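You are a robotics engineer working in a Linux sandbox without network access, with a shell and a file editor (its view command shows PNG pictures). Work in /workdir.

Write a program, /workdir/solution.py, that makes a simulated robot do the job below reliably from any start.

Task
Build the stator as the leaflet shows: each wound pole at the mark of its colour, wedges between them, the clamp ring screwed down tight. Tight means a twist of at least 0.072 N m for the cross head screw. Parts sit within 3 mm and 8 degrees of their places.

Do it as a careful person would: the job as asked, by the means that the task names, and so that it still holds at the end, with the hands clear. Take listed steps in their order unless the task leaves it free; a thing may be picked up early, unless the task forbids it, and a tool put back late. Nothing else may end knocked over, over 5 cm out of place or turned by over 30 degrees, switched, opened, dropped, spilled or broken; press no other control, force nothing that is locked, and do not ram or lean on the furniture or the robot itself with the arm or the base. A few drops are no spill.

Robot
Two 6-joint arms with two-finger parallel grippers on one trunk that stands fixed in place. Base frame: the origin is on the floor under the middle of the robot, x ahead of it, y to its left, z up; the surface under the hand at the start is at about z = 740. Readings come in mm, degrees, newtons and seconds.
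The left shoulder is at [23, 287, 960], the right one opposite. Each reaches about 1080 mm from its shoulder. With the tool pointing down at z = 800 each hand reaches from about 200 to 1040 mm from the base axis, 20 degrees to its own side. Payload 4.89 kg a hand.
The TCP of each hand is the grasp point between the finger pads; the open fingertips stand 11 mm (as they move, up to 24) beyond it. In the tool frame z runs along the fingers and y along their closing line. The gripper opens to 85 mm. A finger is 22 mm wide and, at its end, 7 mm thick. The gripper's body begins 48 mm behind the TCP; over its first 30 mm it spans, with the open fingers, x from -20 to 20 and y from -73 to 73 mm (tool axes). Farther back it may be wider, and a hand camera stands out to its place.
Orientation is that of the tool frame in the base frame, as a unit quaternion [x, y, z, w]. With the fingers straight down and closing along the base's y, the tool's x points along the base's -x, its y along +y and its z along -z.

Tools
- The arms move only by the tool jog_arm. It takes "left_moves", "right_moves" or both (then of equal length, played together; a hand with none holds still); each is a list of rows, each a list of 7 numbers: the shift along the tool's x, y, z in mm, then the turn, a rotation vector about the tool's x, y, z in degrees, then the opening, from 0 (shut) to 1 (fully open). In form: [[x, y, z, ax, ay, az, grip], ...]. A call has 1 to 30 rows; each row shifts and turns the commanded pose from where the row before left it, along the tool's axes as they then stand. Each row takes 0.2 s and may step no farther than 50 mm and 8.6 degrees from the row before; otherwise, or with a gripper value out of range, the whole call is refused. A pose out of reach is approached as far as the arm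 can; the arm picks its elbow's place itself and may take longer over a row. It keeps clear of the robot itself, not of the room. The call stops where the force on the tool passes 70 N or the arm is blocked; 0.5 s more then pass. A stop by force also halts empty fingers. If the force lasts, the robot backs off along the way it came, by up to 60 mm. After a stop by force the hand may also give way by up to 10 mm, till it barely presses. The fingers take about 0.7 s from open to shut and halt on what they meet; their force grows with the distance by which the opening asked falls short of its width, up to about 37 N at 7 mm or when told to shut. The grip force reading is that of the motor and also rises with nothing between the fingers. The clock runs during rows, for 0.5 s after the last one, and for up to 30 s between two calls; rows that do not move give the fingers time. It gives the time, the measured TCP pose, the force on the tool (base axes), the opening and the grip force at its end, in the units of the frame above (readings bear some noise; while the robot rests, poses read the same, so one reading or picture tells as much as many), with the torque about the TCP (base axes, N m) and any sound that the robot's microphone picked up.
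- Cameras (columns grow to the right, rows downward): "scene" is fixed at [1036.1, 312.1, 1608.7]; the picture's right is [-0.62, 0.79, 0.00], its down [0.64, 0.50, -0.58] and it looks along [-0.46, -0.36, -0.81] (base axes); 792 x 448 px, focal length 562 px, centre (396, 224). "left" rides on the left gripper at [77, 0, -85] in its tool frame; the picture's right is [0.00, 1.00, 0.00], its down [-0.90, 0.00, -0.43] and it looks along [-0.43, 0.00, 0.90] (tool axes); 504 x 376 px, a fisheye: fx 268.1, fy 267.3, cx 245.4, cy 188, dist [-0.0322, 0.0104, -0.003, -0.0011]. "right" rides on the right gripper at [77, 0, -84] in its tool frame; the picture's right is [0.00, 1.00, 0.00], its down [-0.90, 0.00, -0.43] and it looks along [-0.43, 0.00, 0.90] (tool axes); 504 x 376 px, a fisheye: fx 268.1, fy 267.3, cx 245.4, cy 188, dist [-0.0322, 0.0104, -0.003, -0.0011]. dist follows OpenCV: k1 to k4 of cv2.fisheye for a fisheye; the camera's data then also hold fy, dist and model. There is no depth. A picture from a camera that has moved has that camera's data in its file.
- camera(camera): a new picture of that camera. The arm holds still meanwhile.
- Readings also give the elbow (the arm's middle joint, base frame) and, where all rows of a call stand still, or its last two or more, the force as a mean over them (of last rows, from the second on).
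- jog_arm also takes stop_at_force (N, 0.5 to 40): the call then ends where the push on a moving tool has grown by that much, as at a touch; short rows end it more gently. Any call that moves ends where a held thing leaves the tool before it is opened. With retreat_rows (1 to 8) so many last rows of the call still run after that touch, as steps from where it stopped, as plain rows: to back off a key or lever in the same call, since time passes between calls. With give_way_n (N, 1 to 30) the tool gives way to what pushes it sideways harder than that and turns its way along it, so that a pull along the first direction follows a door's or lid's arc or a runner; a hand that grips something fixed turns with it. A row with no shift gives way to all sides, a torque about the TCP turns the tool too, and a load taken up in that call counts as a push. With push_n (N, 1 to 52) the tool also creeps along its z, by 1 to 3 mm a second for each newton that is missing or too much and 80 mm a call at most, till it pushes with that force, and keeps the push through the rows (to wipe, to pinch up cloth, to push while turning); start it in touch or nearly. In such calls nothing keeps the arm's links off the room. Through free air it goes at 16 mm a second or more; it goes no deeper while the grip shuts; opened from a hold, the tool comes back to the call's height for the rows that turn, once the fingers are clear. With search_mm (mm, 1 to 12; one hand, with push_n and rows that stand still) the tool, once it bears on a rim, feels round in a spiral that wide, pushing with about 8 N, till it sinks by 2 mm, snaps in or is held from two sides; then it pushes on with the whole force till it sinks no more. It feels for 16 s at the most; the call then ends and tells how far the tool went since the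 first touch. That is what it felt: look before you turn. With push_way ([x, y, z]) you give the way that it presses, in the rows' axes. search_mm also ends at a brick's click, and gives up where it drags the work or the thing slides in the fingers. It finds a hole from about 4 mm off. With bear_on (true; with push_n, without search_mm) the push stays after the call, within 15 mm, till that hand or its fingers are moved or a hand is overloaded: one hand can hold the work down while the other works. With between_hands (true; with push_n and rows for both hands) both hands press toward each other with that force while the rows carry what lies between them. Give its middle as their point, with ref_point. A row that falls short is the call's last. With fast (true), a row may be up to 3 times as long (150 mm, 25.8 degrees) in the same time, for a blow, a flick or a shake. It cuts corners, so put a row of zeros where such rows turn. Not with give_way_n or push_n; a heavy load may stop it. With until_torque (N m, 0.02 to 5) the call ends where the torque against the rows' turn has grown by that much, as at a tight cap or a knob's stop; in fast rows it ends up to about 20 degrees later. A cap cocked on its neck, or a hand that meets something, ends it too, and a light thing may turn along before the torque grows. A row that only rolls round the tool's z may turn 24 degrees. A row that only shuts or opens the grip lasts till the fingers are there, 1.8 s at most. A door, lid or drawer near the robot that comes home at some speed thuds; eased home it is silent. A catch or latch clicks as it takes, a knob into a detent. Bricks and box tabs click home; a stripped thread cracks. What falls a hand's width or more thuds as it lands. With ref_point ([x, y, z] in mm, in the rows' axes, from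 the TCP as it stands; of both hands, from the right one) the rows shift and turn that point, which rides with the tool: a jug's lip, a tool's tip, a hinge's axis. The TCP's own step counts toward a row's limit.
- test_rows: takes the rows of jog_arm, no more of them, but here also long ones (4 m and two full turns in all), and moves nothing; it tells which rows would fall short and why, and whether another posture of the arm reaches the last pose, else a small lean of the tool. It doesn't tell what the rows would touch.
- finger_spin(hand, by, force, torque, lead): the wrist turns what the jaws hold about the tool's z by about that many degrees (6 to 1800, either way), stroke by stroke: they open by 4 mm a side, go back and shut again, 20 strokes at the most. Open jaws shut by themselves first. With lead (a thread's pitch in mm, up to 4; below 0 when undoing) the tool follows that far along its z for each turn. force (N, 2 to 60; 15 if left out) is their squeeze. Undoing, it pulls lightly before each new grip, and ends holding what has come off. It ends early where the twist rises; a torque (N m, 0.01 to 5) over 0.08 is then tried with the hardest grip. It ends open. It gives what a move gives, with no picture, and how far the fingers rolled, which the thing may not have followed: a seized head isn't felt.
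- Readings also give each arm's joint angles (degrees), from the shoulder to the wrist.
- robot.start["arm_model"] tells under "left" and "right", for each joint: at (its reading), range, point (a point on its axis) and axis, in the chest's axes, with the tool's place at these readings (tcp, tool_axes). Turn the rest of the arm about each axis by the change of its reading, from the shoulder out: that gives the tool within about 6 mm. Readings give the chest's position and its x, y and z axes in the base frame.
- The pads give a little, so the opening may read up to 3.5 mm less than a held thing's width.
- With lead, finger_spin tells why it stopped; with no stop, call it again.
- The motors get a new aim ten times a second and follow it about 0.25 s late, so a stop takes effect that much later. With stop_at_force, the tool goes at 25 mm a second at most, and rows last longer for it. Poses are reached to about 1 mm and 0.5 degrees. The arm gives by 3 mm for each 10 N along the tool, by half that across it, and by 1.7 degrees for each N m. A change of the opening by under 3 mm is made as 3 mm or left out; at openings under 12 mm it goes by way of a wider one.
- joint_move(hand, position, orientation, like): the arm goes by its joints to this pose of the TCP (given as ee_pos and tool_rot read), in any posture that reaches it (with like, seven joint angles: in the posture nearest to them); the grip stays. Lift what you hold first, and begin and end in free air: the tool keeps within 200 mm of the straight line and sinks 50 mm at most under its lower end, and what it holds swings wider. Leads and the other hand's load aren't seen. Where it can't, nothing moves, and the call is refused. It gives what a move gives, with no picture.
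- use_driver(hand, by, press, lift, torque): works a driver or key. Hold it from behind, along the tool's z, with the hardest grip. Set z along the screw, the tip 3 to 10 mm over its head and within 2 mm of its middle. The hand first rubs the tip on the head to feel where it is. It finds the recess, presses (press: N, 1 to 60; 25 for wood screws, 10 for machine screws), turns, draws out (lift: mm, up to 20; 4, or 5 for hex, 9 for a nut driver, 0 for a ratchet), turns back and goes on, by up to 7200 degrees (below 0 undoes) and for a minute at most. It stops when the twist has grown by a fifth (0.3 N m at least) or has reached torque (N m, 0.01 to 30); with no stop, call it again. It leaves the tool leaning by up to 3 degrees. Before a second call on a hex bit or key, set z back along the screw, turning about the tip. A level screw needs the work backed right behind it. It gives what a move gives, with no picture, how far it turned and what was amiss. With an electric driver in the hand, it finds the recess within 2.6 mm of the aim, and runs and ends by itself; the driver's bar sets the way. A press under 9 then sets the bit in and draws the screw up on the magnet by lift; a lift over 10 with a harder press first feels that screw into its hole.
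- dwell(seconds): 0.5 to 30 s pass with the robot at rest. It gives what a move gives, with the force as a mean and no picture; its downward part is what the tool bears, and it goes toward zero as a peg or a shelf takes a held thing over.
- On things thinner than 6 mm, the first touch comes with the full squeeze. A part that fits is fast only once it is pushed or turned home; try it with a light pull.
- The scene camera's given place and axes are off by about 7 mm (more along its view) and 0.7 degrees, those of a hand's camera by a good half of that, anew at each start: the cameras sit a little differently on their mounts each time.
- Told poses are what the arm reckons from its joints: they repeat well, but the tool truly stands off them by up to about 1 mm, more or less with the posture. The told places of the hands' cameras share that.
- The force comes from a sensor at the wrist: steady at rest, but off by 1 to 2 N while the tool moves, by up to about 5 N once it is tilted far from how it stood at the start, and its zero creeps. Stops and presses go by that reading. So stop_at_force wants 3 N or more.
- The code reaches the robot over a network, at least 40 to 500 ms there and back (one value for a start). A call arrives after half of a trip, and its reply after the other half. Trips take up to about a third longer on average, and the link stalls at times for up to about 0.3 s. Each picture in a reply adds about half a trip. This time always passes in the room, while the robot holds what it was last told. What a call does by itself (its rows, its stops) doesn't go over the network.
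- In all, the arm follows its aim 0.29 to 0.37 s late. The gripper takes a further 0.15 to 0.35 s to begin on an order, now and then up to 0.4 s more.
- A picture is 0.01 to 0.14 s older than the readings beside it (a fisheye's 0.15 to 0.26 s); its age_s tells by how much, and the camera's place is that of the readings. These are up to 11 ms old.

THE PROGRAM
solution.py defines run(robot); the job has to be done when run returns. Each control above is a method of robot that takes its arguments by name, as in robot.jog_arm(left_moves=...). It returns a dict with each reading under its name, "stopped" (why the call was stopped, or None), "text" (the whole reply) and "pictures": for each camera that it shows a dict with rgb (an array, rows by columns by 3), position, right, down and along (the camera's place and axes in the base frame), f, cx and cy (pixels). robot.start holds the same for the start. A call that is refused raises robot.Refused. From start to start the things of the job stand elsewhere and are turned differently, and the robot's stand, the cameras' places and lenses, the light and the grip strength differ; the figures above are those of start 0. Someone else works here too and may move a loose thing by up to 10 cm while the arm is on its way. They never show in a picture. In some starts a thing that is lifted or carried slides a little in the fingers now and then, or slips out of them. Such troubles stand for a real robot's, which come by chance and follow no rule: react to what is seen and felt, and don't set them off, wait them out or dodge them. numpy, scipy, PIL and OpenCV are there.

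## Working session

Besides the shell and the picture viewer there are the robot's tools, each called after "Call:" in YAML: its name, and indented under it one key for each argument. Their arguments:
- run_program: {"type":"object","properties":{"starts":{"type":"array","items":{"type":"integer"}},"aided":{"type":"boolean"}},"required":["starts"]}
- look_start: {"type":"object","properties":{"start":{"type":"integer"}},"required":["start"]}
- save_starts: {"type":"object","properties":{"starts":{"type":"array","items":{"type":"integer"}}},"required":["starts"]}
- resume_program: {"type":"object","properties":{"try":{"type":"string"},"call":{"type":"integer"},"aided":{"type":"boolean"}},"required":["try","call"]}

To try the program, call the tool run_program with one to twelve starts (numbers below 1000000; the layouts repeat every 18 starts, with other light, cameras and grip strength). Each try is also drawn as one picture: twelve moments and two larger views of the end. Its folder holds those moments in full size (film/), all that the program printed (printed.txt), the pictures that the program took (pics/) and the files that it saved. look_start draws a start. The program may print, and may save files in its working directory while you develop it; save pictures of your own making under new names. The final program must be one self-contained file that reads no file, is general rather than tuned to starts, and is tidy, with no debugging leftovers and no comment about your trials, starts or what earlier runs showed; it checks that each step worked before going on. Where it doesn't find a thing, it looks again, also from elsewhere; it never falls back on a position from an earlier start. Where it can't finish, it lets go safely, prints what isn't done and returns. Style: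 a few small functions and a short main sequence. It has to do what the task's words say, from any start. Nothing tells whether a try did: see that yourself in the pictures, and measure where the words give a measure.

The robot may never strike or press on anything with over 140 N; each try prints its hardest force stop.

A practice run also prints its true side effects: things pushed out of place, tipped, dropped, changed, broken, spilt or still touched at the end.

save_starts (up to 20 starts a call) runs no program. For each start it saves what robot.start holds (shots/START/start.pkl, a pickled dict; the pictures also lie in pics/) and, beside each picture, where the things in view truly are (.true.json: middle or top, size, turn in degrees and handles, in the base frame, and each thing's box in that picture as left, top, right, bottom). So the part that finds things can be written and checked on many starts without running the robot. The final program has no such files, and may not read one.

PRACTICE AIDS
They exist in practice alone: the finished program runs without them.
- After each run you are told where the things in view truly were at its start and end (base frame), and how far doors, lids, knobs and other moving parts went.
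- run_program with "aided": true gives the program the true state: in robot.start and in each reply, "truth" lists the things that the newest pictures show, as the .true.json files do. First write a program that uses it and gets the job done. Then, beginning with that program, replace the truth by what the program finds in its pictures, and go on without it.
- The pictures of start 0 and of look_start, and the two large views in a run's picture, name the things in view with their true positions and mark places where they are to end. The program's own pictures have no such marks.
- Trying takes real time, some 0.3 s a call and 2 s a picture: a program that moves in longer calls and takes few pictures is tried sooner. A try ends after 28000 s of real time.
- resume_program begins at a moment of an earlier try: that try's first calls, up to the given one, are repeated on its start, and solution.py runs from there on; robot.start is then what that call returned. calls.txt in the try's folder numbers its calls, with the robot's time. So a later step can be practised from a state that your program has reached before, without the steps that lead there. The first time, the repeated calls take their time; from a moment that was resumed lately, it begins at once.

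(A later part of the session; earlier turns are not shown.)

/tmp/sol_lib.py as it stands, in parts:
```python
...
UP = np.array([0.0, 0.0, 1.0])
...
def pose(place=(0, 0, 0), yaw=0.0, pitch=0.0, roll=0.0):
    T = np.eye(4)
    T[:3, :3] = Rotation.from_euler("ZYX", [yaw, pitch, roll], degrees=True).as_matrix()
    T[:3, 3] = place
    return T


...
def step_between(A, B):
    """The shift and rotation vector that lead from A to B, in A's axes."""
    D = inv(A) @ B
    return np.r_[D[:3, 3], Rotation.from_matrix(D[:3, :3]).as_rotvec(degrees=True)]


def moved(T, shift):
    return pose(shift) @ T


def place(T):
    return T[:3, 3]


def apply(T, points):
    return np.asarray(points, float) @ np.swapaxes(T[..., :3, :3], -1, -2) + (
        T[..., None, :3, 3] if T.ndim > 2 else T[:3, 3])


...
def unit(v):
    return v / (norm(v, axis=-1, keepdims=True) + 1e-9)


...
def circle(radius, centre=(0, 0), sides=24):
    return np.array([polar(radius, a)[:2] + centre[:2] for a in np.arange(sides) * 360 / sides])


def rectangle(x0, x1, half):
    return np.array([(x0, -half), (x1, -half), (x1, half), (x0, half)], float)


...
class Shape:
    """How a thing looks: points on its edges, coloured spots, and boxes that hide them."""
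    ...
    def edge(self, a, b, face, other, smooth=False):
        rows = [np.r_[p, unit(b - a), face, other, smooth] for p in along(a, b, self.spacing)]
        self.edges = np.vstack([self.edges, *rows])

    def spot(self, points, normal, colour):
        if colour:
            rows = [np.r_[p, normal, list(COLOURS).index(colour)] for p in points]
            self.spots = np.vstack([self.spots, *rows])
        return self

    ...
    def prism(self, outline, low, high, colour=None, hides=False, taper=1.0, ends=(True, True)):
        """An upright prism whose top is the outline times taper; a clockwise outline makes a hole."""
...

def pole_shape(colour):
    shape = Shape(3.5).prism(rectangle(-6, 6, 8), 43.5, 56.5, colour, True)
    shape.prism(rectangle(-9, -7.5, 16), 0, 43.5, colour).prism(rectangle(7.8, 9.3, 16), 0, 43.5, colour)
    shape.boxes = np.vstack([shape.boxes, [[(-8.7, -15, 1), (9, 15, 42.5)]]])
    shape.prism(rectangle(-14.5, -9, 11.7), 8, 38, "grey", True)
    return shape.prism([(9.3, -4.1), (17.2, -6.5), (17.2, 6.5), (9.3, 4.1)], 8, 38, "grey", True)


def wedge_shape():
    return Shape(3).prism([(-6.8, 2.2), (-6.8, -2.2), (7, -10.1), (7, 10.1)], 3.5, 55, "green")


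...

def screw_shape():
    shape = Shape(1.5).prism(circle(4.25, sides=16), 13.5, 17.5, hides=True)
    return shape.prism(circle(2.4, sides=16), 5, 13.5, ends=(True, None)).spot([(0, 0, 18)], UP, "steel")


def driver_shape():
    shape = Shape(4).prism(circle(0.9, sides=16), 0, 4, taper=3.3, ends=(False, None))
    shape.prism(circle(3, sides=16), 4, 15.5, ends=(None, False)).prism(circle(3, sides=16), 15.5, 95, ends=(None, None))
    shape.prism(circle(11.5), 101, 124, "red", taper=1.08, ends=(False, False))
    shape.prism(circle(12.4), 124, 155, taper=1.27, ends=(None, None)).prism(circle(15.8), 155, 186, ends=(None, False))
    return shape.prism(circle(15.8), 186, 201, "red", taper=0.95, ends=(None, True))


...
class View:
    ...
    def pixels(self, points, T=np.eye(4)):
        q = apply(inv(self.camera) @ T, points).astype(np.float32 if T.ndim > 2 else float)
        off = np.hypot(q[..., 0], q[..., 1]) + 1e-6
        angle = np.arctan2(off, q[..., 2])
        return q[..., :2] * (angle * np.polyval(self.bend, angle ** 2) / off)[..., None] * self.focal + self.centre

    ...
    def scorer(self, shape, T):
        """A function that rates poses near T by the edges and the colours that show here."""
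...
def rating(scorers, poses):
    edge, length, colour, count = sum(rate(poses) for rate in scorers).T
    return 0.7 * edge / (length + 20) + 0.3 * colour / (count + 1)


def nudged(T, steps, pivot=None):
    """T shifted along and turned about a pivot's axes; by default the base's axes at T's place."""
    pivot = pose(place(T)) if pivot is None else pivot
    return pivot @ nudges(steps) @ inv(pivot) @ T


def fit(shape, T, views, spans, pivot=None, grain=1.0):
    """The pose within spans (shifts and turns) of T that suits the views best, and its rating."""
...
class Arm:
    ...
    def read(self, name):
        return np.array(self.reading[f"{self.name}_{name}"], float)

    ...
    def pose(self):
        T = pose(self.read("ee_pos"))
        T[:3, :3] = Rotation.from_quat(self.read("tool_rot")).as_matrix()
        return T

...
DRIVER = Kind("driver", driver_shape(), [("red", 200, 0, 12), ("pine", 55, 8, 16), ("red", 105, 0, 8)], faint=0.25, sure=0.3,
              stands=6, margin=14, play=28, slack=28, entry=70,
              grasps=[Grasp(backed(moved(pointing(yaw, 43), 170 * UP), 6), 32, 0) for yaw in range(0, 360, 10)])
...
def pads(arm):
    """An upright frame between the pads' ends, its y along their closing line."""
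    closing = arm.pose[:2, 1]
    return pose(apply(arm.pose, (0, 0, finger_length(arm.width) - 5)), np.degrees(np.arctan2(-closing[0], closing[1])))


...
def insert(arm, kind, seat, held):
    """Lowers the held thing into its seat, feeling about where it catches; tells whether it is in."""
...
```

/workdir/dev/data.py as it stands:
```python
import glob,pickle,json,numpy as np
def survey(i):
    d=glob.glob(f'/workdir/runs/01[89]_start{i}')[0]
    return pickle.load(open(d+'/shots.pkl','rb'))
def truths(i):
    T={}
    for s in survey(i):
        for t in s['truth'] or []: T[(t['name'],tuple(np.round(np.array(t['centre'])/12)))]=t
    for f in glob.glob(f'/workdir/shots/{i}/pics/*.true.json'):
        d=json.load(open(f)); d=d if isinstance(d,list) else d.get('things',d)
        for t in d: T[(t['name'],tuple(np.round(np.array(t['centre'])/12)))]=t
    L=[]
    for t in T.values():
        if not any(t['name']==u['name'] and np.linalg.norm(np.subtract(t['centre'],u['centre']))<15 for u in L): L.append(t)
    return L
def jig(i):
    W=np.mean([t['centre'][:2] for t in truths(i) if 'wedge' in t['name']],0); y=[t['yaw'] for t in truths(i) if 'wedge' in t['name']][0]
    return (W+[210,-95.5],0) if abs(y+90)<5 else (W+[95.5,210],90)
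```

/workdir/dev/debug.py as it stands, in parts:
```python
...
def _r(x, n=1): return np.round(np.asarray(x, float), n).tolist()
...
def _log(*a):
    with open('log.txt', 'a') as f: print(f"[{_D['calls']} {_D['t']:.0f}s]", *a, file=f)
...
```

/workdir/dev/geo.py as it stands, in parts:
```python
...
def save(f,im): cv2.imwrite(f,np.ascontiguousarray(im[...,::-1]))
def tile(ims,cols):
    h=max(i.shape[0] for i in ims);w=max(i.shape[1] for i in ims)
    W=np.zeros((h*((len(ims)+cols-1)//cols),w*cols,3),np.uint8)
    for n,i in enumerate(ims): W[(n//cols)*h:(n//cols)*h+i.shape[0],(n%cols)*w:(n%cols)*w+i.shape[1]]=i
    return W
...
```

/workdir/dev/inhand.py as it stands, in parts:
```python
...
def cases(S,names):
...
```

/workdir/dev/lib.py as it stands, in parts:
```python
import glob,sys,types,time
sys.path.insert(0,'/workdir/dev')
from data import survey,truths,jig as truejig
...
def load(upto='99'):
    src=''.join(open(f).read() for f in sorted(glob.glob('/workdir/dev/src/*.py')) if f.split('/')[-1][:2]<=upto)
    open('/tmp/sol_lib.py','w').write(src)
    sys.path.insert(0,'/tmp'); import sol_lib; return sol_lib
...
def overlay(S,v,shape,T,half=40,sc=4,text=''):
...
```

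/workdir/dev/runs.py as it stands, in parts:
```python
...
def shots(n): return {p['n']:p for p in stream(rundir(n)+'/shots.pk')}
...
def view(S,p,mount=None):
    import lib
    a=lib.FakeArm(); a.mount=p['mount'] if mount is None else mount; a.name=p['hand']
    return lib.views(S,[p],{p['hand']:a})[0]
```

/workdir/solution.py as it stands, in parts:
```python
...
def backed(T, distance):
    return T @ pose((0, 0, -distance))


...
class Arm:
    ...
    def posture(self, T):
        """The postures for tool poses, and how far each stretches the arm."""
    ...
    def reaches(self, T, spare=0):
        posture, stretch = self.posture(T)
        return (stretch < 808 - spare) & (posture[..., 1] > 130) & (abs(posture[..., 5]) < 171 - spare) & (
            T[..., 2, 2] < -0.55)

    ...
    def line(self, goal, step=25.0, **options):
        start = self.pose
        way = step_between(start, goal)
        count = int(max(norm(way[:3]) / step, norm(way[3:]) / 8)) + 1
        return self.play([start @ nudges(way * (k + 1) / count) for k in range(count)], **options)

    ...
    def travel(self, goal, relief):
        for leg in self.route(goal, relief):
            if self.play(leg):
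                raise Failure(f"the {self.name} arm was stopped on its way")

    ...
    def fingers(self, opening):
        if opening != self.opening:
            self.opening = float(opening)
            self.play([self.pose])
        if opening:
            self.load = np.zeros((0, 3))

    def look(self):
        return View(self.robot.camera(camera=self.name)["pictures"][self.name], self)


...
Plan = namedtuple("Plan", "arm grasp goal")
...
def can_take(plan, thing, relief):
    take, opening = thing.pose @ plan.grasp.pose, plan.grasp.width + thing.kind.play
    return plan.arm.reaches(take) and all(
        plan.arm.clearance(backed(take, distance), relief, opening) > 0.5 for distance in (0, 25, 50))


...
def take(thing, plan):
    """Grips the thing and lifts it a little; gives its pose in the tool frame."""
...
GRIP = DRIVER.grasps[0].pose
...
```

View /tmp/o.png

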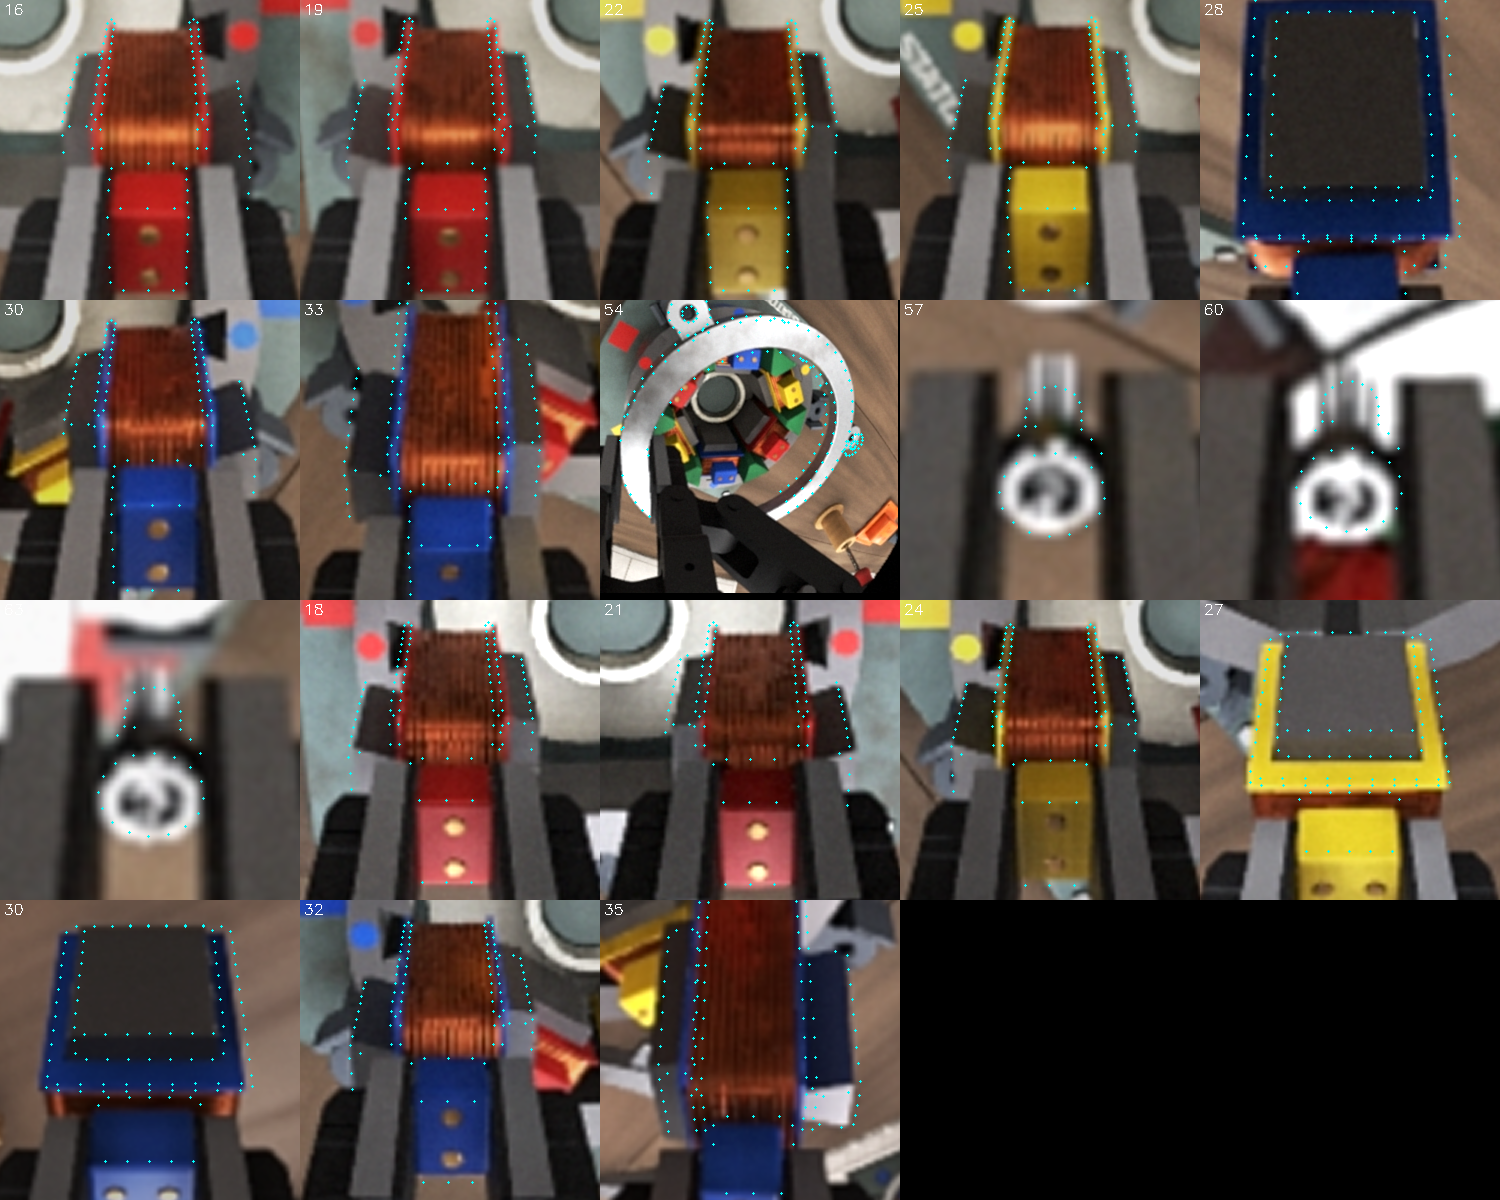

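```bash
cd /workdir; cat > /tmp/a8.py <<'EOF'
import sys; sys.path.insert(0,'/workdir/dev')
import lib,inhand,runs,numpy as np,cv2
np.set_printoptions(precision=2,suppress=True,linewidth=200)
S=lib.load(); C=[c for c in inhand.cases(S,['020','021_start1','021_start4']) if c['still']]
R=S.rectangle
def pole(x,colour):
    tx,ty,tz0,tz1,f0,f1,g0,g1,fy,fz0,fz1,sx,sy,sz0,sz1,dx,dy0,dy1,wy,wz0=x
    s=S.Shape(3.5).prism(R(-tx,tx,ty),tz0,tz1,colour,True)
    s.prism(R(f0,f1,fy),fz0,fz1,colour).prism(R(g0,g1,fy),fz0,fz1,colour)
    s.boxes=np.vstack([s.boxes,[[(f0+.3,-wy+.5,wz0+1),(g1-.3,wy-.5,fz1-1)]]])
    s.prism(R(sx,f0,sy),sz0,sz1,'grey',True)
    s.prism([(g1,-dy0),(dx,-dy1),(dx,dy1),(g1,dy0)],sz0,sz1,'grey',True)
    for sg in (1,-1): s.edge(np.array([f1,sg*wy,wz0]),np.array([g0,sg*wy,wz0]),np.array([0,sg,0.]),-S.UP)
    return s
def screw(x,_):
    r,z0,z1,rs,zs=x
    s=S.Shape(1.5).prism(S.circle(r,sides=16),z0,z1,hides=True)
    return s.prism(S.circle(rs,sides=16),zs,z0,ends=(True,None)).spot([(0,0,18)],S.UP,'steel')
st=np.array([[a,b,0,0,0,0] for a in np.arange(-1.5,1.51,.3) for b in np.arange(-1.5,1.51,.3)])
def tune(make,x,data,steps):
    x=np.array(x,float)
    for it in range(3):
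        shp={}; Ts=[]
        for v,T,col in data:
            sp=shp.setdefault(col,None) or make(x,col); shp[col]=sp
            P=S.nudged(T,st); Ts.append(P[S.rating([v.scorer(sp,T)],P).argmax()])
        def score(x):
            shp={c:make(x,c) for c in {d[2] for d in data}}
            return np.mean([S.rating([v.scorer(shp[col],T)],T[None])[0] for (v,_,col),T in zip(data,Ts)])
        print(score(x))
        for k in range(len(x)):
            c=[(score(x+np.eye(len(x))[k]*d),d) for d in np.array(steps)/(it+1)]
            x[k]+=max(c)[1]
        print(x,max(c)[0],flush=True)
if sys.argv[1]=='pole':
    data=[(c['view'],c['T'],c['kind'].name.split()[0]) for c in C if 'pole' in c['kind'].name]
    tune(pole,[6,8,43.5,56.5,-9,-7.5,7.8,9.3,16,0,43.5,-14.5,11.7,8,38,17.2,4.1,6.5,14.5,4],data,[-1.6,-.8,-.4,0,.4,.8,1.6])
else:
    data=[(c['view'],c['T'],'s') for c in C if c['kind'].name=='screw']
    for n in ['021_start1']:
        sh=runs.shots(n)
    tune(screw,[4.25,13.5,17.5,2.4,0],data,[-1,-.5,-.25,0,.25,.5,1])
EOF
OMP_NUM_THREADS=1 python3 /tmp/a8.py pole & OMP_NUM_THREADS=1 python3 /tmp/a8.py screw; wait
```

```text
0.4642556564971703
[ 4.25 13.   17.75  2.4   0.25] 0.46889697717667717
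0.4668633144900202
[ 4.25 13.   17.75  2.4   0.25] 0.4668633144900202
0.4668633144900202
[ 4.25 13.   17.75  2.48  0.25] 0.46714696877570727
0.515001348562864
[  5.6   6.4  43.5  56.9  -9.4  -7.5   7.8   9.7  15.6   1.6  43.1 -14.5  11.7   8.   38.   17.2   4.5   6.5  15.3   4. ] 0.5554132082516962
0.5577730263331242
[  5.6   6.8  44.3  57.3  -9.4  -7.5   7.8   9.5  15.6   2.   43.1 -14.5  11.7   7.8  38.   17.2   4.5   6.7  15.7   4.2] 0.57309178624099
0.5739784513362679
[  5.47   7.07  44.83  57.3   -9.53  -7.5    7.8    9.5   15.6    2.13  43.23 -14.5   11.83   7.8   38.    17.2    4.37   6.7   15.7    4.33] 0.581671634779638
```

```bash
cd /workdir; cat > dev/sub.py <<'EOF'
def sub(f,a,b):
    import glob
    p=glob.glob('/workdir/dev/src/'+f+'*')[0] if f[0].isdigit() else '/workdir/dev/'+f
    s=open(p).read(); assert s.count(a)==1,(f,a,s.count(a)); open(p,'w').write(s.replace(a,b))
def between(f,a,b,new):
    """replace from the start of a up to (not including) b; b None = to the end"""
    import glob
    p=glob.glob('/workdir/dev/src/'+f+'*')[0] if f[0].isdigit() else '/workdir/dev/'+f
    s=open(p).read(); assert s.count(a)==1,(f,a,s.count(a)); i=s.index(a); j=len(s) if b is None else s.index(b,i+1)
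    open(p,'w').write(s[:i]+new+s[j:])
EOF
python3 - <<'EOF'
import sys; sys.path.insert(0,'/workdir/dev')
from sub import *
between('20','def pole_shape','def wedge_shape','''def pole_shape(colour):
    shape = Shape(3.5).prism(rectangle(-5.6, 5.6, 7.2), 44.5, 57, colour, True)
    shape.prism(rectangle(-9.4, -7.5, 15.6), 2, 43.2, colour).prism(rectangle(7.8, 9.5, 15.6), 2, 43.2, colour)
    for y in (-15.5, 15.5):
        shape.edge(np.array([-7.5, y, 4.2]), np.array([7.8, y, 4.2]), unit(np.array([0, y, 0])), -UP)
    shape.boxes = np.vstack([shape.boxes, [[(-9.1, -15, 5), (9.2, 15, 42.2)]]])
    shape.prism(rectangle(-14.5, -9.4, 11.7), 8, 38, "grey", True)
    return shape.prism([(9.5, -4.4), (17.2, -6.6), (17.2, 6.6), (9.5, 4.4)], 8, 38, "grey", True)


''')
between('20','def screw_shape','def driver_shape','''def screw_shape():
    shape = Shape(1.5).prism(circle(4.25, sides=16), 13, 17.7, hides=True)
    return shape.prism(circle(2.4, sides=16), 0.2, 13, ends=(True, None)).spot([(0, 0, 18)], UP, "steel")


''')
EOF
cat > /tmp/a9.py <<'EOF'
import sys; sys.path.insert(0,'/workdir/dev')
import lib,inhand,runs,numpy as np,cv2,time
from numpy.linalg import inv,norm
np.set_printoptions(precision=1,suppress=True,linewidth=200)
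S=lib.load(); C=inhand.cases(S,sys.argv[1].split(','))
class A: pass
for c in C:
    if len(sys.argv)>2 and sys.argv[2] not in c['kind'].name: continue
    k,v,T=c['kind'],c['view'],c['T']; a=A(); a.pose=v.tool; a.width=c['p']['width']; P=S.pads(a); t=time.time()
    loc=(1.5,1.5,0,0,0,0)
    T0,s0=S.fit(k.shape,T,[v],loc,P)
    T1,s1=S.fit(k.shape,T0,[v],(0,0,12,0,15,0),P); T1,s1=S.fit(k.shape,T1,[v],(0,.1,.1,0,.1,0),P)
    T2,s2=S.fit(k.shape,T0,[v],(8,0,12,0,15,0),P); T2,s2=S.fit(k.shape,T2,[v],(.1,.1,.1,0,.1,0),P)
    f=lambda R:S.step_between(np.eye(4),inv(P)@R@inv(T)@P)[[0,1,2,4]]
    print(c['run'][-6:],c['n'],k.name[:6].ljust(6),f'{s0:.2f}',f(T0)[:2],f'{s1-s0:+.2f}',f(T1)[2:],f'{s2-s0:+.2f}',f(T2)[[0,2,3]],'' if c['still'] else f"MOVED {P[:3,:3].T@c['d']} tilt {c['tilt']}")
EOF
OMP_NUM_THREADS=1 python3 /tmp/a9.py 020,021_start1,021_start4
```

```text
020 13 disc   0.71 [ 0.1 -0.2] +0.04 [ 0.6 -0.4] +0.08 [-0.4  1.3 -0.1] 
020 16 red po 0.62 [-0.1  0.1] +0.00 [0.1 0.3] +0.00 [ 0.4 -0.6  0.5] 
020 19 red po 0.63 [0.3 0.1] +0.00 [ 0.1 -0.4] +0.00 [ 0.6 -0.5 -0.3] 
020 22 yellow 0.49 [ 0.  -0.5] -0.00 [-0.1 -0.4] -0.00 [-0.1  0.  -0.5] 
020 25 yellow 0.65 [-0.4  0.1] +0.00 [-0.  -0.3] +0.00 [-0.6  0.2 -0.4] 
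020 28 blue p 0.53 [-0.2 -1. ] +0.01 [0.5 0.5] +0.01 [-2.4  1.4 -2. ] 
020 31 blue p 0.61 [-0.   0.7] -0.00 [-0.4  0.2] -0.01 [ 0.4 -0.2  1.1] 
020 33 blue p 0.50 [0.3 0.8] +0.05 [-1.4 -1. ] +0.06 [ 0.9 -2.1 -0.5] MOVED [ 1.5  0.5 -4.4] tilt 0
020 36 wedge  0.62 [-0.9  0.6] +0.00 [-0.  -0.5] +0.01 [ 0.8 -1.8  1.2] 
020 37 wedge  0.46 [2.8 0.4] +0.13 [ 2.2 -8.6] +0.14 [ 8.  -3.5 -6.2] MOVED [ 6.3 -0.2  0. ] tilt 9
020 38 wedge  0.52 [1.6 0.8] +0.10 [ 0.7 -4.8] +0.12 [ 5.4 -3.9 -2.1] MOVED [ 4.3 -0.2 -1.3] tilt 4
020 47 wedge  0.61 [-0.1 -0.5] +0.02 [-0.1  0.1] +0.02 [ 0.8 -1.2  0.5] 
020 51 wedge  0.62 [ 0.5 -0.6] -0.00 [ 0.  -0.3] -0.00 [ 1.1 -0.9 -0. ] 
020 52 wedge  0.56 [ 1.8 -0.1] +0.04 [ 1.5 -4.7] +0.06 [ 5.9 -3.4 -2.7] MOVED [ 5.4  0.2 -2.9] tilt 3
020 53 wedge  0.55 [ 1.4 -0.3] +0.06 [ 0.9 -5.8] +0.07 [ 4.1 -1.7 -4.4] MOVED [2.9 0.3 1.2] tilt 6
020 61 wedge  0.62 [-0.5 -0.3] +0.00 [-0.  -0.8] +0.01 [ 0.7 -1.7 -0.1] 
020 64 wedge  0.62 [0.5 0. ] +0.00 [-0.1  0.3] +0.01 [ 1.3 -1.1  0.5] 
020 67 wedge  0.60 [ 0.3 -0.3] -0.02 [-0.3 -0.9] -0.01 [ 2.7 -3.3  0.7] 
start1 13 disc   0.68 [0.1 0.4] +0.06 [ 0.8 -0.3] +0.10 [-0.5  1.6 -0. ] 
start1 16 red po 0.61 [0.6 0.3] +0.00 [-0.1 -0.1] +0.00 [ 0.7 -0.1  0.1] 
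start1 19 red po 0.64 [0.5 0.4] -0.00 [0.2 0.3] -0.00 [-0.2  1.3 -0.2] 
start1 22 yellow 0.54 [-0.1 -0.4] -0.01 [0.1 0.3] -0.01 [-1.   1.4 -0.3] 
start1 25 yellow 0.65 [-0.3  0.3] +0.00 [0.1 0. ] +0.00 [-0.7  0.7 -0.3] 
start1 28 blue p 0.56 [-0.6 -1. ] +0.00 [0.1 0.1] +0.03 [-1.6  0.5 -0.6] 
start1 30 blue p 0.55 [-0.3  0.5] -0.00 [-0.1 -0.2] -0.00 [-0.5  0.3 -0.3] 
start1 33 blue p 0.52 [0.8 0.7] +0.00 [-0.1 -0.9] +0.02 [-1.2  1.6 -2.2] 
start1 36 wedge  0.61 [0.8 1.2] +0.00 [ 0.1 -0.3] +0.00 [ 1.  -0.3 -0.1] 
start1 39 wedge  0.65 [1.8 0.1] -0.02 [-0.8 -1.2] -0.01 [ 0.9  0.6 -1.6] 
start1 42 wedge  0.65 [-0.3 -0.3] -0.01 [-0.1 -0.4] -0.00 [-0.7  0.5 -0.7] 
start1 45 wedge  0.63 [-0.7 -0.3] -0.03 [-0.1 -0.3] -0.03 [-0.1 -0.7  0.4] 
start1 48 wedge  0.60 [0.5 0.2] +0.00 [-0.3  1.1] +0.02 [ 3.  -3.5  2. ] 
start1 51 wedge  0.62 [ 0.5 -0.1] +0.00 [-0.1  0.8] +0.02 [ 2.7 -3.1  1.7] 
start1 54 clamp  0.61 [-1.6  0.4] +0.02 [ 0.7 -0.6] +0.02 [-1.6  0.7 -0.8] 
start1 57 screw  0.51 [-0.6 -0.3] -0.01 [0.2 1.1] -0.01 [-1.   0.8  1.1] 
start1 60 screw  0.48 [ 1.1 -0.4] +0.00 [-0.2 -1.8] +0.00 [ 1.1 -0.2 -1.8] 
start1 63 screw  0.44 [ 0.6 -0.2] +0.00 [-0.1 -0.7] -0.01 [ 0.7 -0.1 -0.3] 
start4 13 disc   0.73 [-0.3 -0.5] +0.04 [ 0.4 -0.7] +0.07 [-1.1  0.8 -0.1] 
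start4 15 disc   0.75 [-0.7  1.2] +0.06 [ 0.7 -0.4] +0.09 [-1.1  1.2 -0.3] 
start4 18 red po 0.59 [-0.1  1.1] +0.01 [0.1 0.3] +0.01 [-0.  -0.1  0.3] 
start4 21 red po 0.54 [0.5 1. ] +0.00 [ 0.  -0.2] +0.00 [ 0.6 -0.2 -0. ] 
start4 24 yellow 0.54 [-1.1  0.5] -0.00 [0.  0.1] -0.00 [-1.1  0.   0.1] MOVED [-1.5 -1.5 -0.6] tilt 1
start4 27 yellow 0.61 [ 1.2 -0.8] +0.02 [0.3 0.9] +0.03 [-0.8  2.5 -0.1] 
start4 30 blue p 0.64 [ 0.1 -1. ] +0.00 [0.1 0.3] +0.01 [-1.3  1.6 -0.6] 
start4 32 blue p 0.53 [-1.7  0.6] +0.01 [0.4 0.6] +0.02 [-2.8  1.7 -0.1] 
start4 35 blue p 0.53 [-1.6 -1.3] -0.00 [-0.1  0. ] -0.00 [-1.  -0.4  0.5] MOVED [-1.5  1.2  0.4] tilt 2
start4 38 wedge  0.65 [-0.3  1.1] -0.00 [-0.1  0. ] +0.01 [ 1.4 -2.5  0.8] 
start4 39 wedge  0.53 [0.1 0.5] +0.00 [ 0.4 -1.5] +0.00 [-0.1  0.8 -1.7] MOVED [-3.7  0.1  0.1] tilt 8
start4 40 wedge  0.55 [0.  0.5] +0.02 [-0.4  1.7] +0.01 [-0.3  0.3  1.4] MOVED [-3.2 -0.3 -0. ] tilt 7
start4 48 wedge  0.60 [-0.4  1. ] -0.00 [-0.1  0. ] +0.01 [ 1.5 -2.9  0.8] 
start4 52 wedge  0.63 [-1.4  0.8] +0.01 [-0.1  0.4] +0.02 [-0.8 -1.2  0.7] 
start4 55 wedge  0.63 [1.2 1.2] +0.00 [-0.1  0.5] +0.00 [ 2.8 -2.4  1.3] 
start4 59 wedge  0.61 [-0.4  0.1] -0.01 [0.1 0.2] -0.00 [ 0.4 -1.1  0.4] 
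start4 62 wedge  0.54 [0.2 0.1] +0.00 [-0.1  0.3] +0.01 [ 1.1 -1.8  0.7] 
```

```bash
cd /workdir; cat > /tmp/a10.py <<'EOF'
import sys; sys.path.insert(0,'/workdir/dev')
import lib,runs,numpy as np,cv2
from numpy.linalg import inv,norm
np.set_printoptions(precision=2,suppress=True,linewidth=200)
S=lib.load(); sh=runs.shots('021_start1'); C=S.circle
V=[runs.view(S,sh[n]) for n in (66,67,68,69)]
def drv(x):
    z1,r1,z2,r2,z3,r3,z4,r4,z5,r5=x
    s=S.Shape(4).prism(C(0.9,sides=16),0,4,taper=3.3,ends=(False,None))
    s.prism(C(3,sides=16),4,15.5,ends=(None,False)).prism(C(3,sides=16),15.5,95,ends=(None,None))
    s.prism(C(r1),z1,z2,'red',taper=r2/r1,ends=(False,False))
    s.prism(C(r2),z2,z3,taper=r3/r2,ends=(None,None)).prism(C(r3),z3,z4,taper=r4/r3,ends=(None,False))
    return s.prism(C(r4),z4,z5,'red',taper=r5/r4,ends=(None,None))
x=np.array([101,11.5,125,12.4,155,15.8,188,15.8,198,15.5])
Ts=[]
for v in V:
    T=v.tool@inv(S.GRIP)@S.pose((0,0,0.4)); P=S.moved(T,S.apply(v.tool,(0,0,6))-S.place(T))
    R,s=S.fit(S.DRIVER.shape.between(0,95),T,[v],(0,0,0,2,2,0),P); print(s,S.place(inv(v.tool)@R)); Ts.append((R,P))
st=np.array([[0,b,0,c,0,0] for b in np.arange(-1.5,1.51,.25) for c in (0,)])
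def score(x):
    sp=drv(x).between(96); return np.mean([S.rating([v.scorer(sp,T)],S.nudged(T,st,P)).max() for v,(T,P) in zip(V,Ts)])
for it in range(3):
    for k in range(len(x)):
        c=[(score(x+np.eye(len(x))[k]*d),d) for d in np.array([-2,-1,-.5,-.25,0,.25,.5,1,2])/(it+1)*(2 if k in(4,) else 1)]
        x[k]+=max(c)[1]
    print(x,max(c)[0],flush=True)
tiles=[]
for v,(T,P) in zip(V,Ts):
    sp=drv(x); Q=S.nudged(T,st,P); k=S.rating([v.scorer(sp.between(96),T)],Q).argmax(); print(st[k])
    im=cv2.resize(v.rgb[:,170:320],None,fx=2.4,fy=2.4,interpolation=cv2.INTER_CUBIC); im=np.clip(im*1.5,0,255).astype(np.uint8)
    rate=v.scorer(sp,T); cl={n:c.cell_contents for n,c in zip(rate.__code__.co_freevars,rate.__closure__)}
    for u in v.pixels(cl['edges'][:,:3],T): cv2.circle(im,tuple(np.round((u-(170,0)+.5)*2.4-.5).astype(int).tolist()),1,(0,255,255),-1)
    tiles.append(im)
z=[lib.overlay(S,v,drv(x).between(0,30),T,22,8) for v,(T,P) in zip(V,Ts)]
lib.save('/tmp/o.png',np.vstack([lib.tile(tiles,4)[:,:1408],lib.tile(z,4)]))
EOF
OMP_NUM_THREADS=1 python3 /tmp/a10.py
```

```text
0.3752504486268319 [118.29   2.5  127.51]
0.3311164288125274 [118.27   3.34 127.51]
0.31270820064391774 [118.58   0.13 127.25]
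0.3004745472181818 [120.15   1.11 125.7 ]
[103.    11.75 124.5   11.9  153.    16.05 188.5   17.8  197.5   15.5 ] 0.5502682833900057
[102.75  11.75 124.25  11.65 153.5   15.93 188.38  17.8  198.    15.38] 0.5594780283646023
[102.83  11.67 124.25  11.57 153.5   16.01 188.38  17.8  198.    15.29] 0.5605797900771783
[ 0.  -1.5  0.   0.   0.   0. ]
[ 0.   -1.25  0.    0.    0.    0.  ]
[ 0.   -1.25  0.    0.    0.    0.  ]
[ 0.  -1.5  0.   0.   0.   0. ]
```

View /tmp/o.png

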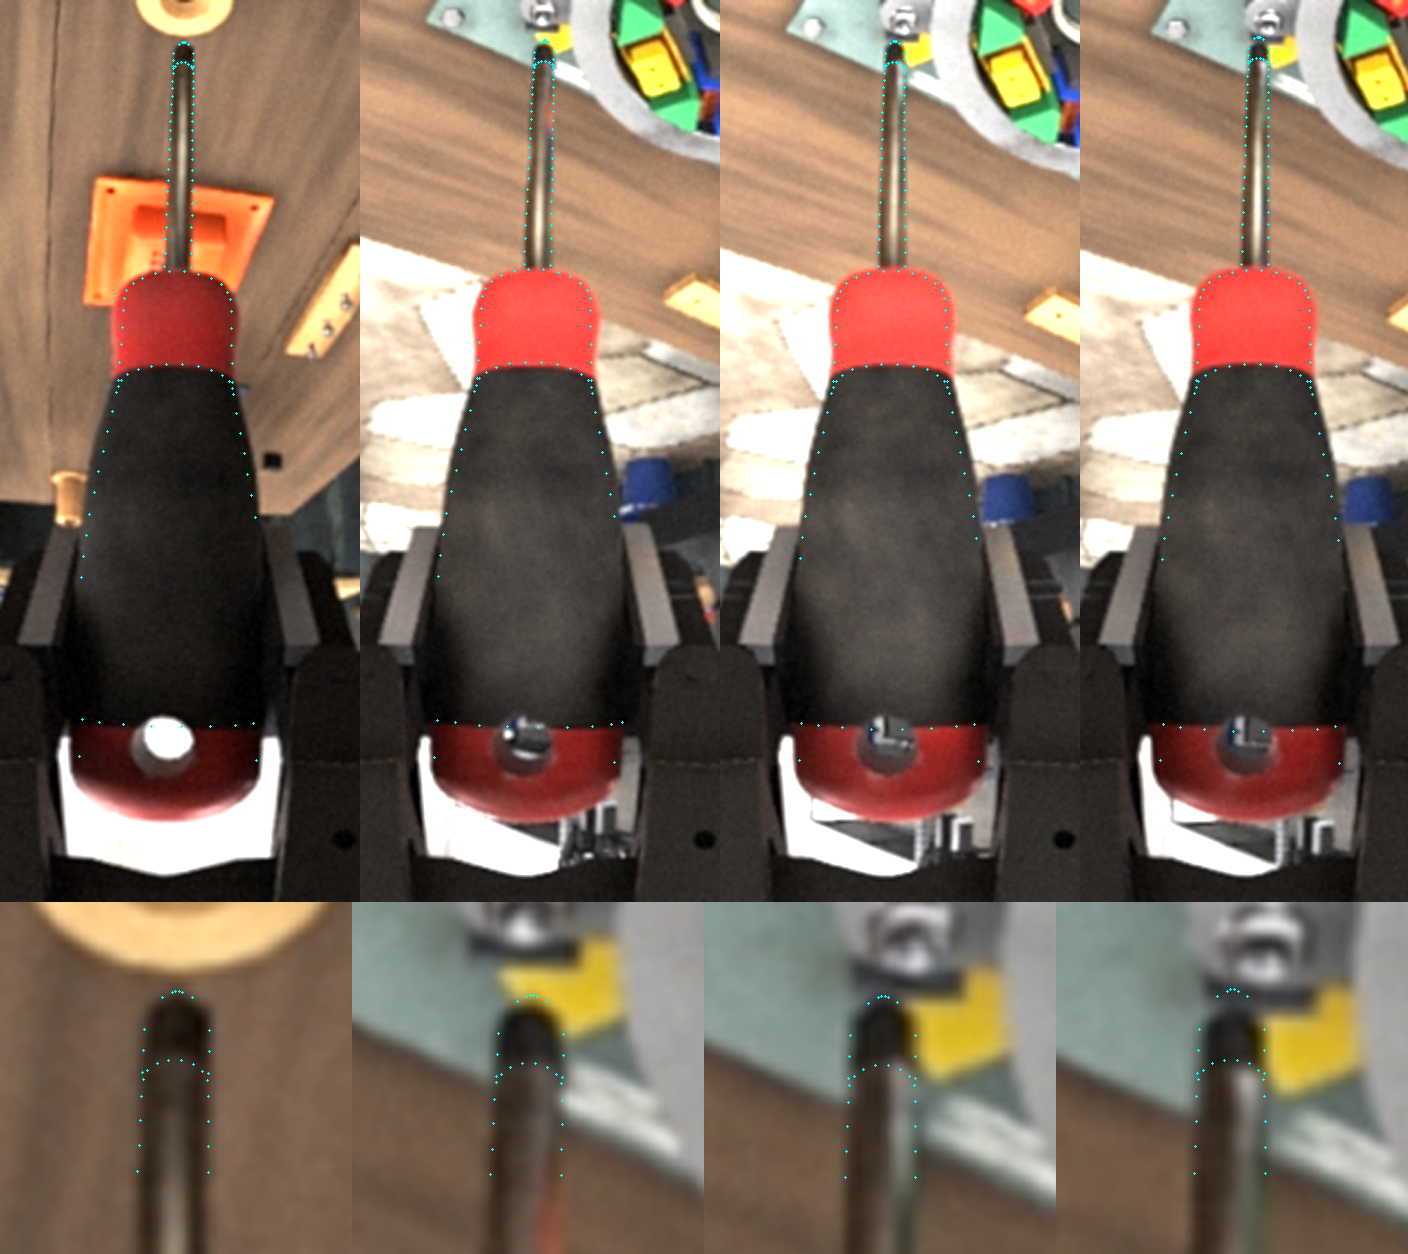

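```bash
cd /workdir; cat > dev/build.sh <<'EOF'
#!/bin/bash
# build.sh [final | STATEFILE [EXPERIMENT]]
cd /workdir/dev
cat src/*.py > /workdir/solution.py
if [ "$1" != final ]; then
  if [ -n "$1" ]; then sed "s#^_RESUME = None#_RESUME = '$(realpath /workdir/runs/$1)'#" debug.py >> /workdir/solution.py; else cat debug.py >> /workdir/solution.py; fi
  [ -n "$2" ] && cat "$2" >> /workdir/solution.py
fi
python3 -c "import sys; sys.path.insert(0,'/workdir'); sys.dont_write_bytecode=True; import solution; print('ok')"
EOF
cat > /tmp/exp1.py <<'EOF'

def _tighten(bench):
    relief, stand = bench.relief(but=bench.driver), bench.driver
    left, arm = bench.arms
    takes = [plan for plan in (Plan(arm, grasp, stand.pose) for grasp in DRIVER.grasps) if can_take(plan, stand, relief) and arm.reaches(moved(stand.pose @ plan.grasp.pose, 90 * UP), 3)]
    plan = min(takes, key=lambda plan: np.abs(arm.posture(stand.pose @ plan.grasp.pose)[0][4:]).sum())
    arm.fingers(60)
    arm.travel(backed(stand.pose @ plan.grasp.pose, 80), bench.relief())
    stand.pose, score = fit(DRIVER.shape.between(55), stand.pose, [arm.look()], (8, 8, 0, 0, 0, 0))
    held = take(stand, plan); _log('NOTE held', _r(place(held)))
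    arm.look()
    arm.line(moved(arm.pose, 88 * UP), 10); arm.look()
    tip = np.array([650, 0, 900.])
    arm.travel(pose(tip) @ GRIP, relief); arm.look()
    left.fingers(0)
    L = np.eye(4); z = unit(np.array([0, -1., -1])); x = unit(np.array([0, 1., -1])); L[:3, :3] = np.array([x, np.cross(z, x), z]).T
    left.travel(moved(L, tip + (0, 120, 60)), relief); left.look()
    left.line(moved(L, tip + (0, 45, 10))); left.look()
    left.line(moved(L, tip + (50, 0, -5))); left.look()
    left.line(moved(L, tip + (50, 150, 100))); left.look()
    arm.look()
    raise SystemExit
EOF
dev/build.sh 021_start1/state368.pkl /tmp/exp1.py
```

```text
ok
```

Call:
resume_program:
  try: "021_start1"
  call: 368
  aided: true

```text
start 1: the program ran to its end; ended at 628 s after 23 calls; force stops 0; side effects: st driver is still touched; picture: runs/022_start1/film.png
truly, at the start (base frame, mm): insulating disc middle [818.0, -200.0, 749.0], turned 121.0 degrees; red wound pole middle [754.0, 17.0, 768.0], turned -112.0 degrees; yellow wound pole middle [802.0, -80.0, 768.0], turned -70.0 degrees; blue wound pole middle [950.0, -95.0, 768.0], turned -57.0 degrees; red wound pole middle [862.0, -67.0, 768.0], turned -67.0 degrees; yellow wound pole middle [743.0, 95.0, 768.0], turned -119.0 degrees; blue wound pole middle [920.0, 66.0, 768.0], turned -103.0 degrees; slot wedge middle [500.0, 6.0, 771.0], turned -90.0 degrees; slot wedge middle [450.0, 6.0, 771.0], turned -90.0 degrees; slot wedge middle [400.0, 6.0, 771.0], turned -90.0 degrees; slot wedge middle [500.0, -44.0, 771.0], turned -90.0 degrees; slot wedge middle [450.0, -44.0, 771.0], turned -90.0 degrees; slot wedge middle [400.0, -44.0, 771.0], turned -90.0 degrees; clamp ring middle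 [453.0, -192.0, 745.0], turned -114.0 degrees; cross head screw middle [506.0, 75.0, 753.0], turned -180.0 degrees; cross head screw middle [470.0, 75.0, 753.0], turned -180.0 degrees
truly, at the end (base frame, mm): insulating disc middle [660.0, -115.0, 757.0], turned 121.0 degrees; red wound pole middle [618.0, -115.0, 778.0], turned -180.0 degrees; yellow wound pole middle [639.0, -152.0, 778.0], turned -120.0 degrees; blue wound pole middle [681.0, -151.0, 778.0], turned -59.0 degrees; red wound pole middle [702.0, -115.0, 778.0], turned 0.0 degrees; yellow wound pole middle [682.0, -78.0, 778.0], turned 60.0 degrees; blue wound pole middle [639.0, -79.0, 778.0], turned 120.0 degrees; slot wedge middle [660.0, -159.0, 777.0], turned -90.0 degrees; slot wedge middle [621.0, -93.0, 777.0], turned 150.0 degrees; slot wedge middle [698.0, -93.0, 777.0], turned 31.0 degrees; slot wedge middle [698.0, -137.0, 777.0], turned -31.0 degrees; slot wedge middle [622.0, -137.0, 777.0], turned -150.0 degrees; slot wedge middle [661.0, -71.0, 777.0], turned 93.0 degrees; clamp ring middle [660.0, -123.0, 793.0], turned -180.0 degrees; cross head screw middle [594.0, -77.0, 794.0], turned 150.0 degrees; cross head screw middle [660.0, -191.0, 794.0], turned 148.0 degrees
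```

```bash
cd /workdir; grep NOTE runs/022_start1/log.txt; cat > /tmp/a11.py <<'EOF'
import sys; sys.path.insert(0,'/workdir/dev')
import lib,runs,numpy as np,cv2
from numpy.linalg import inv,norm
S=lib.load(); sh=runs.shots('022'); print({n:p['hand'] for n,p in sh.items()})
D=sh[68]['T']@inv(S.GRIP); tiles=[]
for n in (69,70,71,72):
    v=runs.view(S,sh[n]); eye=S.apply(inv(D),S.place(v.camera)); side=S.unit(np.cross([0,0,1],eye)); print(n,eye.round())
    for z0,z1,sc,w in ((-8,42,16,8),(-10,215,3.555,22)):
        u,z=np.meshgrid(np.arange(-w,w,1/sc),np.arange(z1,z0,-1/sc)[:799]); P=u[...,None]*side+z[...,None]*S.UP
        im=cv2.remap(v.rgb,v.pixels(P,D).astype(np.float32),None,cv2.INTER_CUBIC); im=np.clip(im*1.6,0,255).astype(np.uint8)
        for zz in range(0,210,5 if sc>10 else 20):
            r=int((z1-zz)*sc)
            if 0<=r<799: cv2.line(im,(0,r),(14,r),(0,255,255)); cv2.putText(im,str(zz),(16,r+4),0,.35,(0,255,255))
        cv2.line(im,(int(w*sc),780),(int(w*sc),799),(0,255,255)); tiles.append(im)
lib.save('/tmp/o.png',np.hstack(tiles))
EOF
python3 /tmp/a11.py
```

```text
[376 610s] NOTE held [116.0, -0.0, 130.4]
{65: 'right', 66: 'right', 67: 'right', 68: 'right', 69: 'left', 70: 'left', 71: 'left', 72: 'left', 73: 'right'}
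69 [ -2. 230.  68.]
70 [ -2. 155.  18.]
71 [ 48. 111.   4.]
72 [ 47. 260. 107.]
```

View /tmp/o.png

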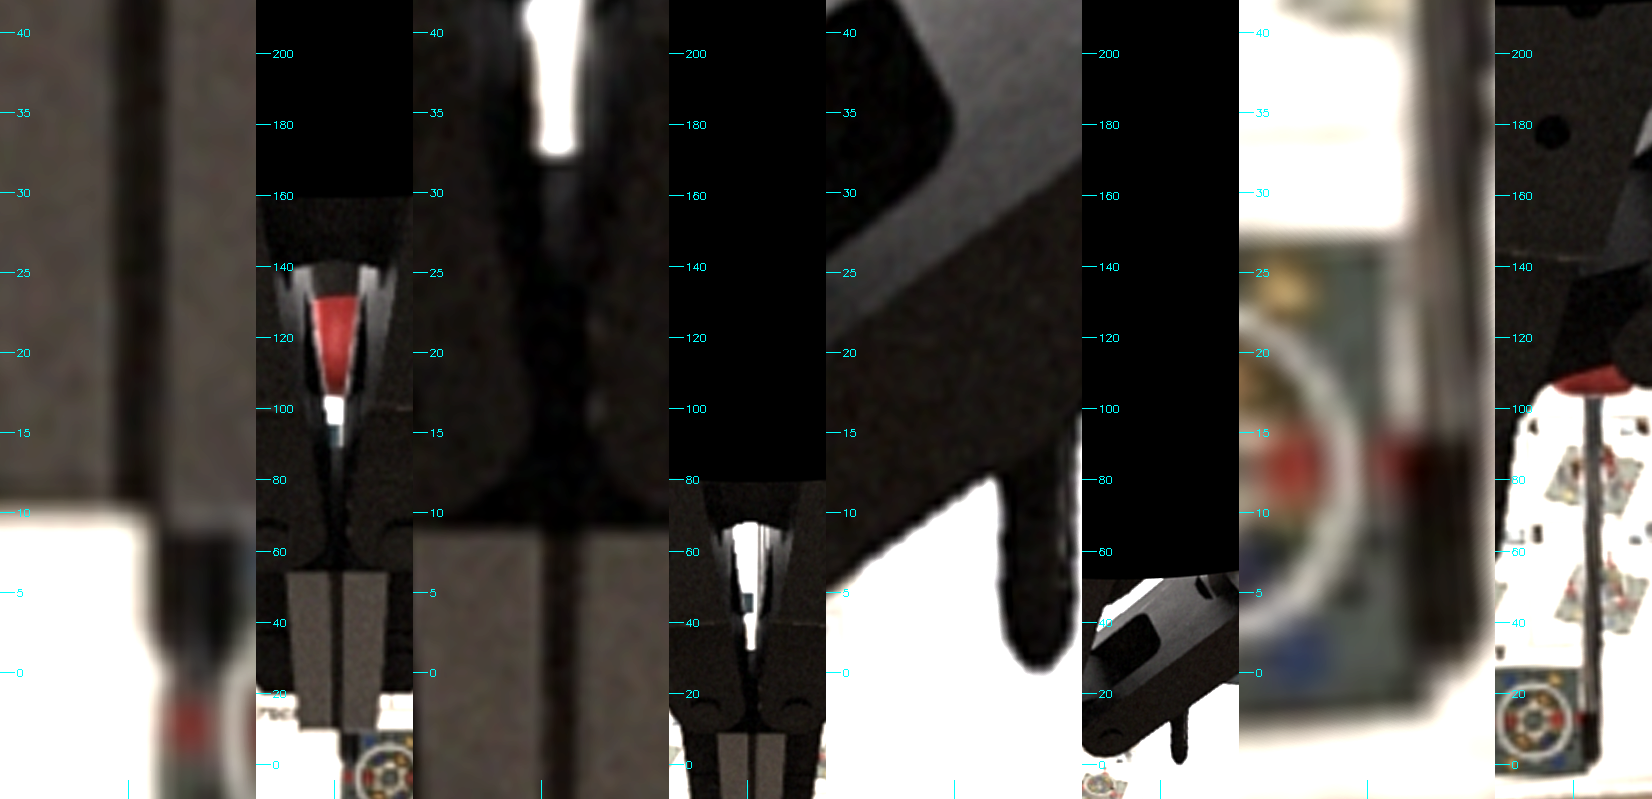

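```bash
cd /workdir; cat > /tmp/a12.py <<'EOF'
import sys; sys.path.insert(0,'/workdir/dev')
import lib,runs,numpy as np,cv2
from numpy.linalg import inv,norm
np.set_printoptions(precision=2,suppress=True,linewidth=200)
S=lib.load(); sh=runs.shots('022'); C=S.circle
def drv():
    s=S.Shape(2).prism(C(1.4,sides=16),0.4,1.4,taper=1.7,ends=(False,None)).prism(C(2.4,sides=16),1.4,3,taper=1.15,ends=(None,None))
    s.prism(C(2.75,sides=16),3,15,ends=(None,False)); s.spacing=4; s.prism(C(2.75,sides=16),15,95,ends=(None,None))
    s.prism(C(11.7),102.8,124.3,'red',ends=(False,False))
    s.prism(C(11.7),124.3,153.5,taper=1.37,ends=(None,None)).prism(C(16),153.5,188.4,taper=1.11,ends=(None,False))
    return s.prism(C(17.8),188.4,198,'red',taper=.86,ends=(None,None))
sp=drv(); tiles=[]
for n in (66,67,68,73):
    v=runs.view(S,sh[n]); T=v.tool@inv(S.GRIP); P=S.moved(T,S.apply(v.tool,(0,0,6))-S.place(T))
    R,s=S.fit(sp,T,[v],(3,1.5,3,1.5,3,0),P); print(n,round(s,2),S.place(inv(v.tool)@R),S.step_between(np.eye(4),inv(P)@R@inv(T)@P))
    R2,s=S.fit(sp.between(0,30),R,[v],(0,0,0,.5,1,0),P); print('   tip',round(s,2),S.place(inv(v.tool)@R2))
    tiles+=[lib.overlay(S,v,sp.between(0,30),R,22,8),lib.overlay(S,v,sp.between(0,30),R2,22,8)]
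for n in (69,71,72):
    v=runs.view(S,sh[n]); tool=sh[68]['T']; T=tool@inv(S.GRIP); R,s=S.fit(sp.between(0,9),S.moved(T,(-5,0,0)),[v],(3,0,3,0,0,0)); print('left',n,round(s,2),S.place(inv(tool)@R))
    tiles.append(lib.overlay(S,v,sp.between(0,30),R,22,8))
lib.save('/tmp/o.png',lib.tile(tiles,4))
EOF
OMP_NUM_THREADS=1 python3 /tmp/a12.py
```

```text
66 0.51 [119.5    1.56 126.62] [-2.73  0.    0.27  0.53  0.81  0.  ]
   tip 0.01 [120.73  -0.62 125.39]
67 0.62 [119.26   1.72 126.95] [-2.92  0.4   0.19  0.44  0.61  0.  ]
   tip 0.27 [119.26   1.72 126.95]
68 0.57 [118.67   0.94 127.32] [-3.18  0.32  0.33  0.21  0.29 -0.  ]
   tip 0.24 [118.67   1.38 127.32]
73 0.57 [119.01   0.91 127.37] [-2.46  0.66  0.06  0.08  0.61 -0.  ]
   tip 0.24 [119.01   1.21 127.37]
left 69 0.14 [118.73  -0.02 126.8 ]
left 71 0.3 [120.32  -0.02 126.86]
left 72 0.2 [119.23  -0.02 126.53]
```

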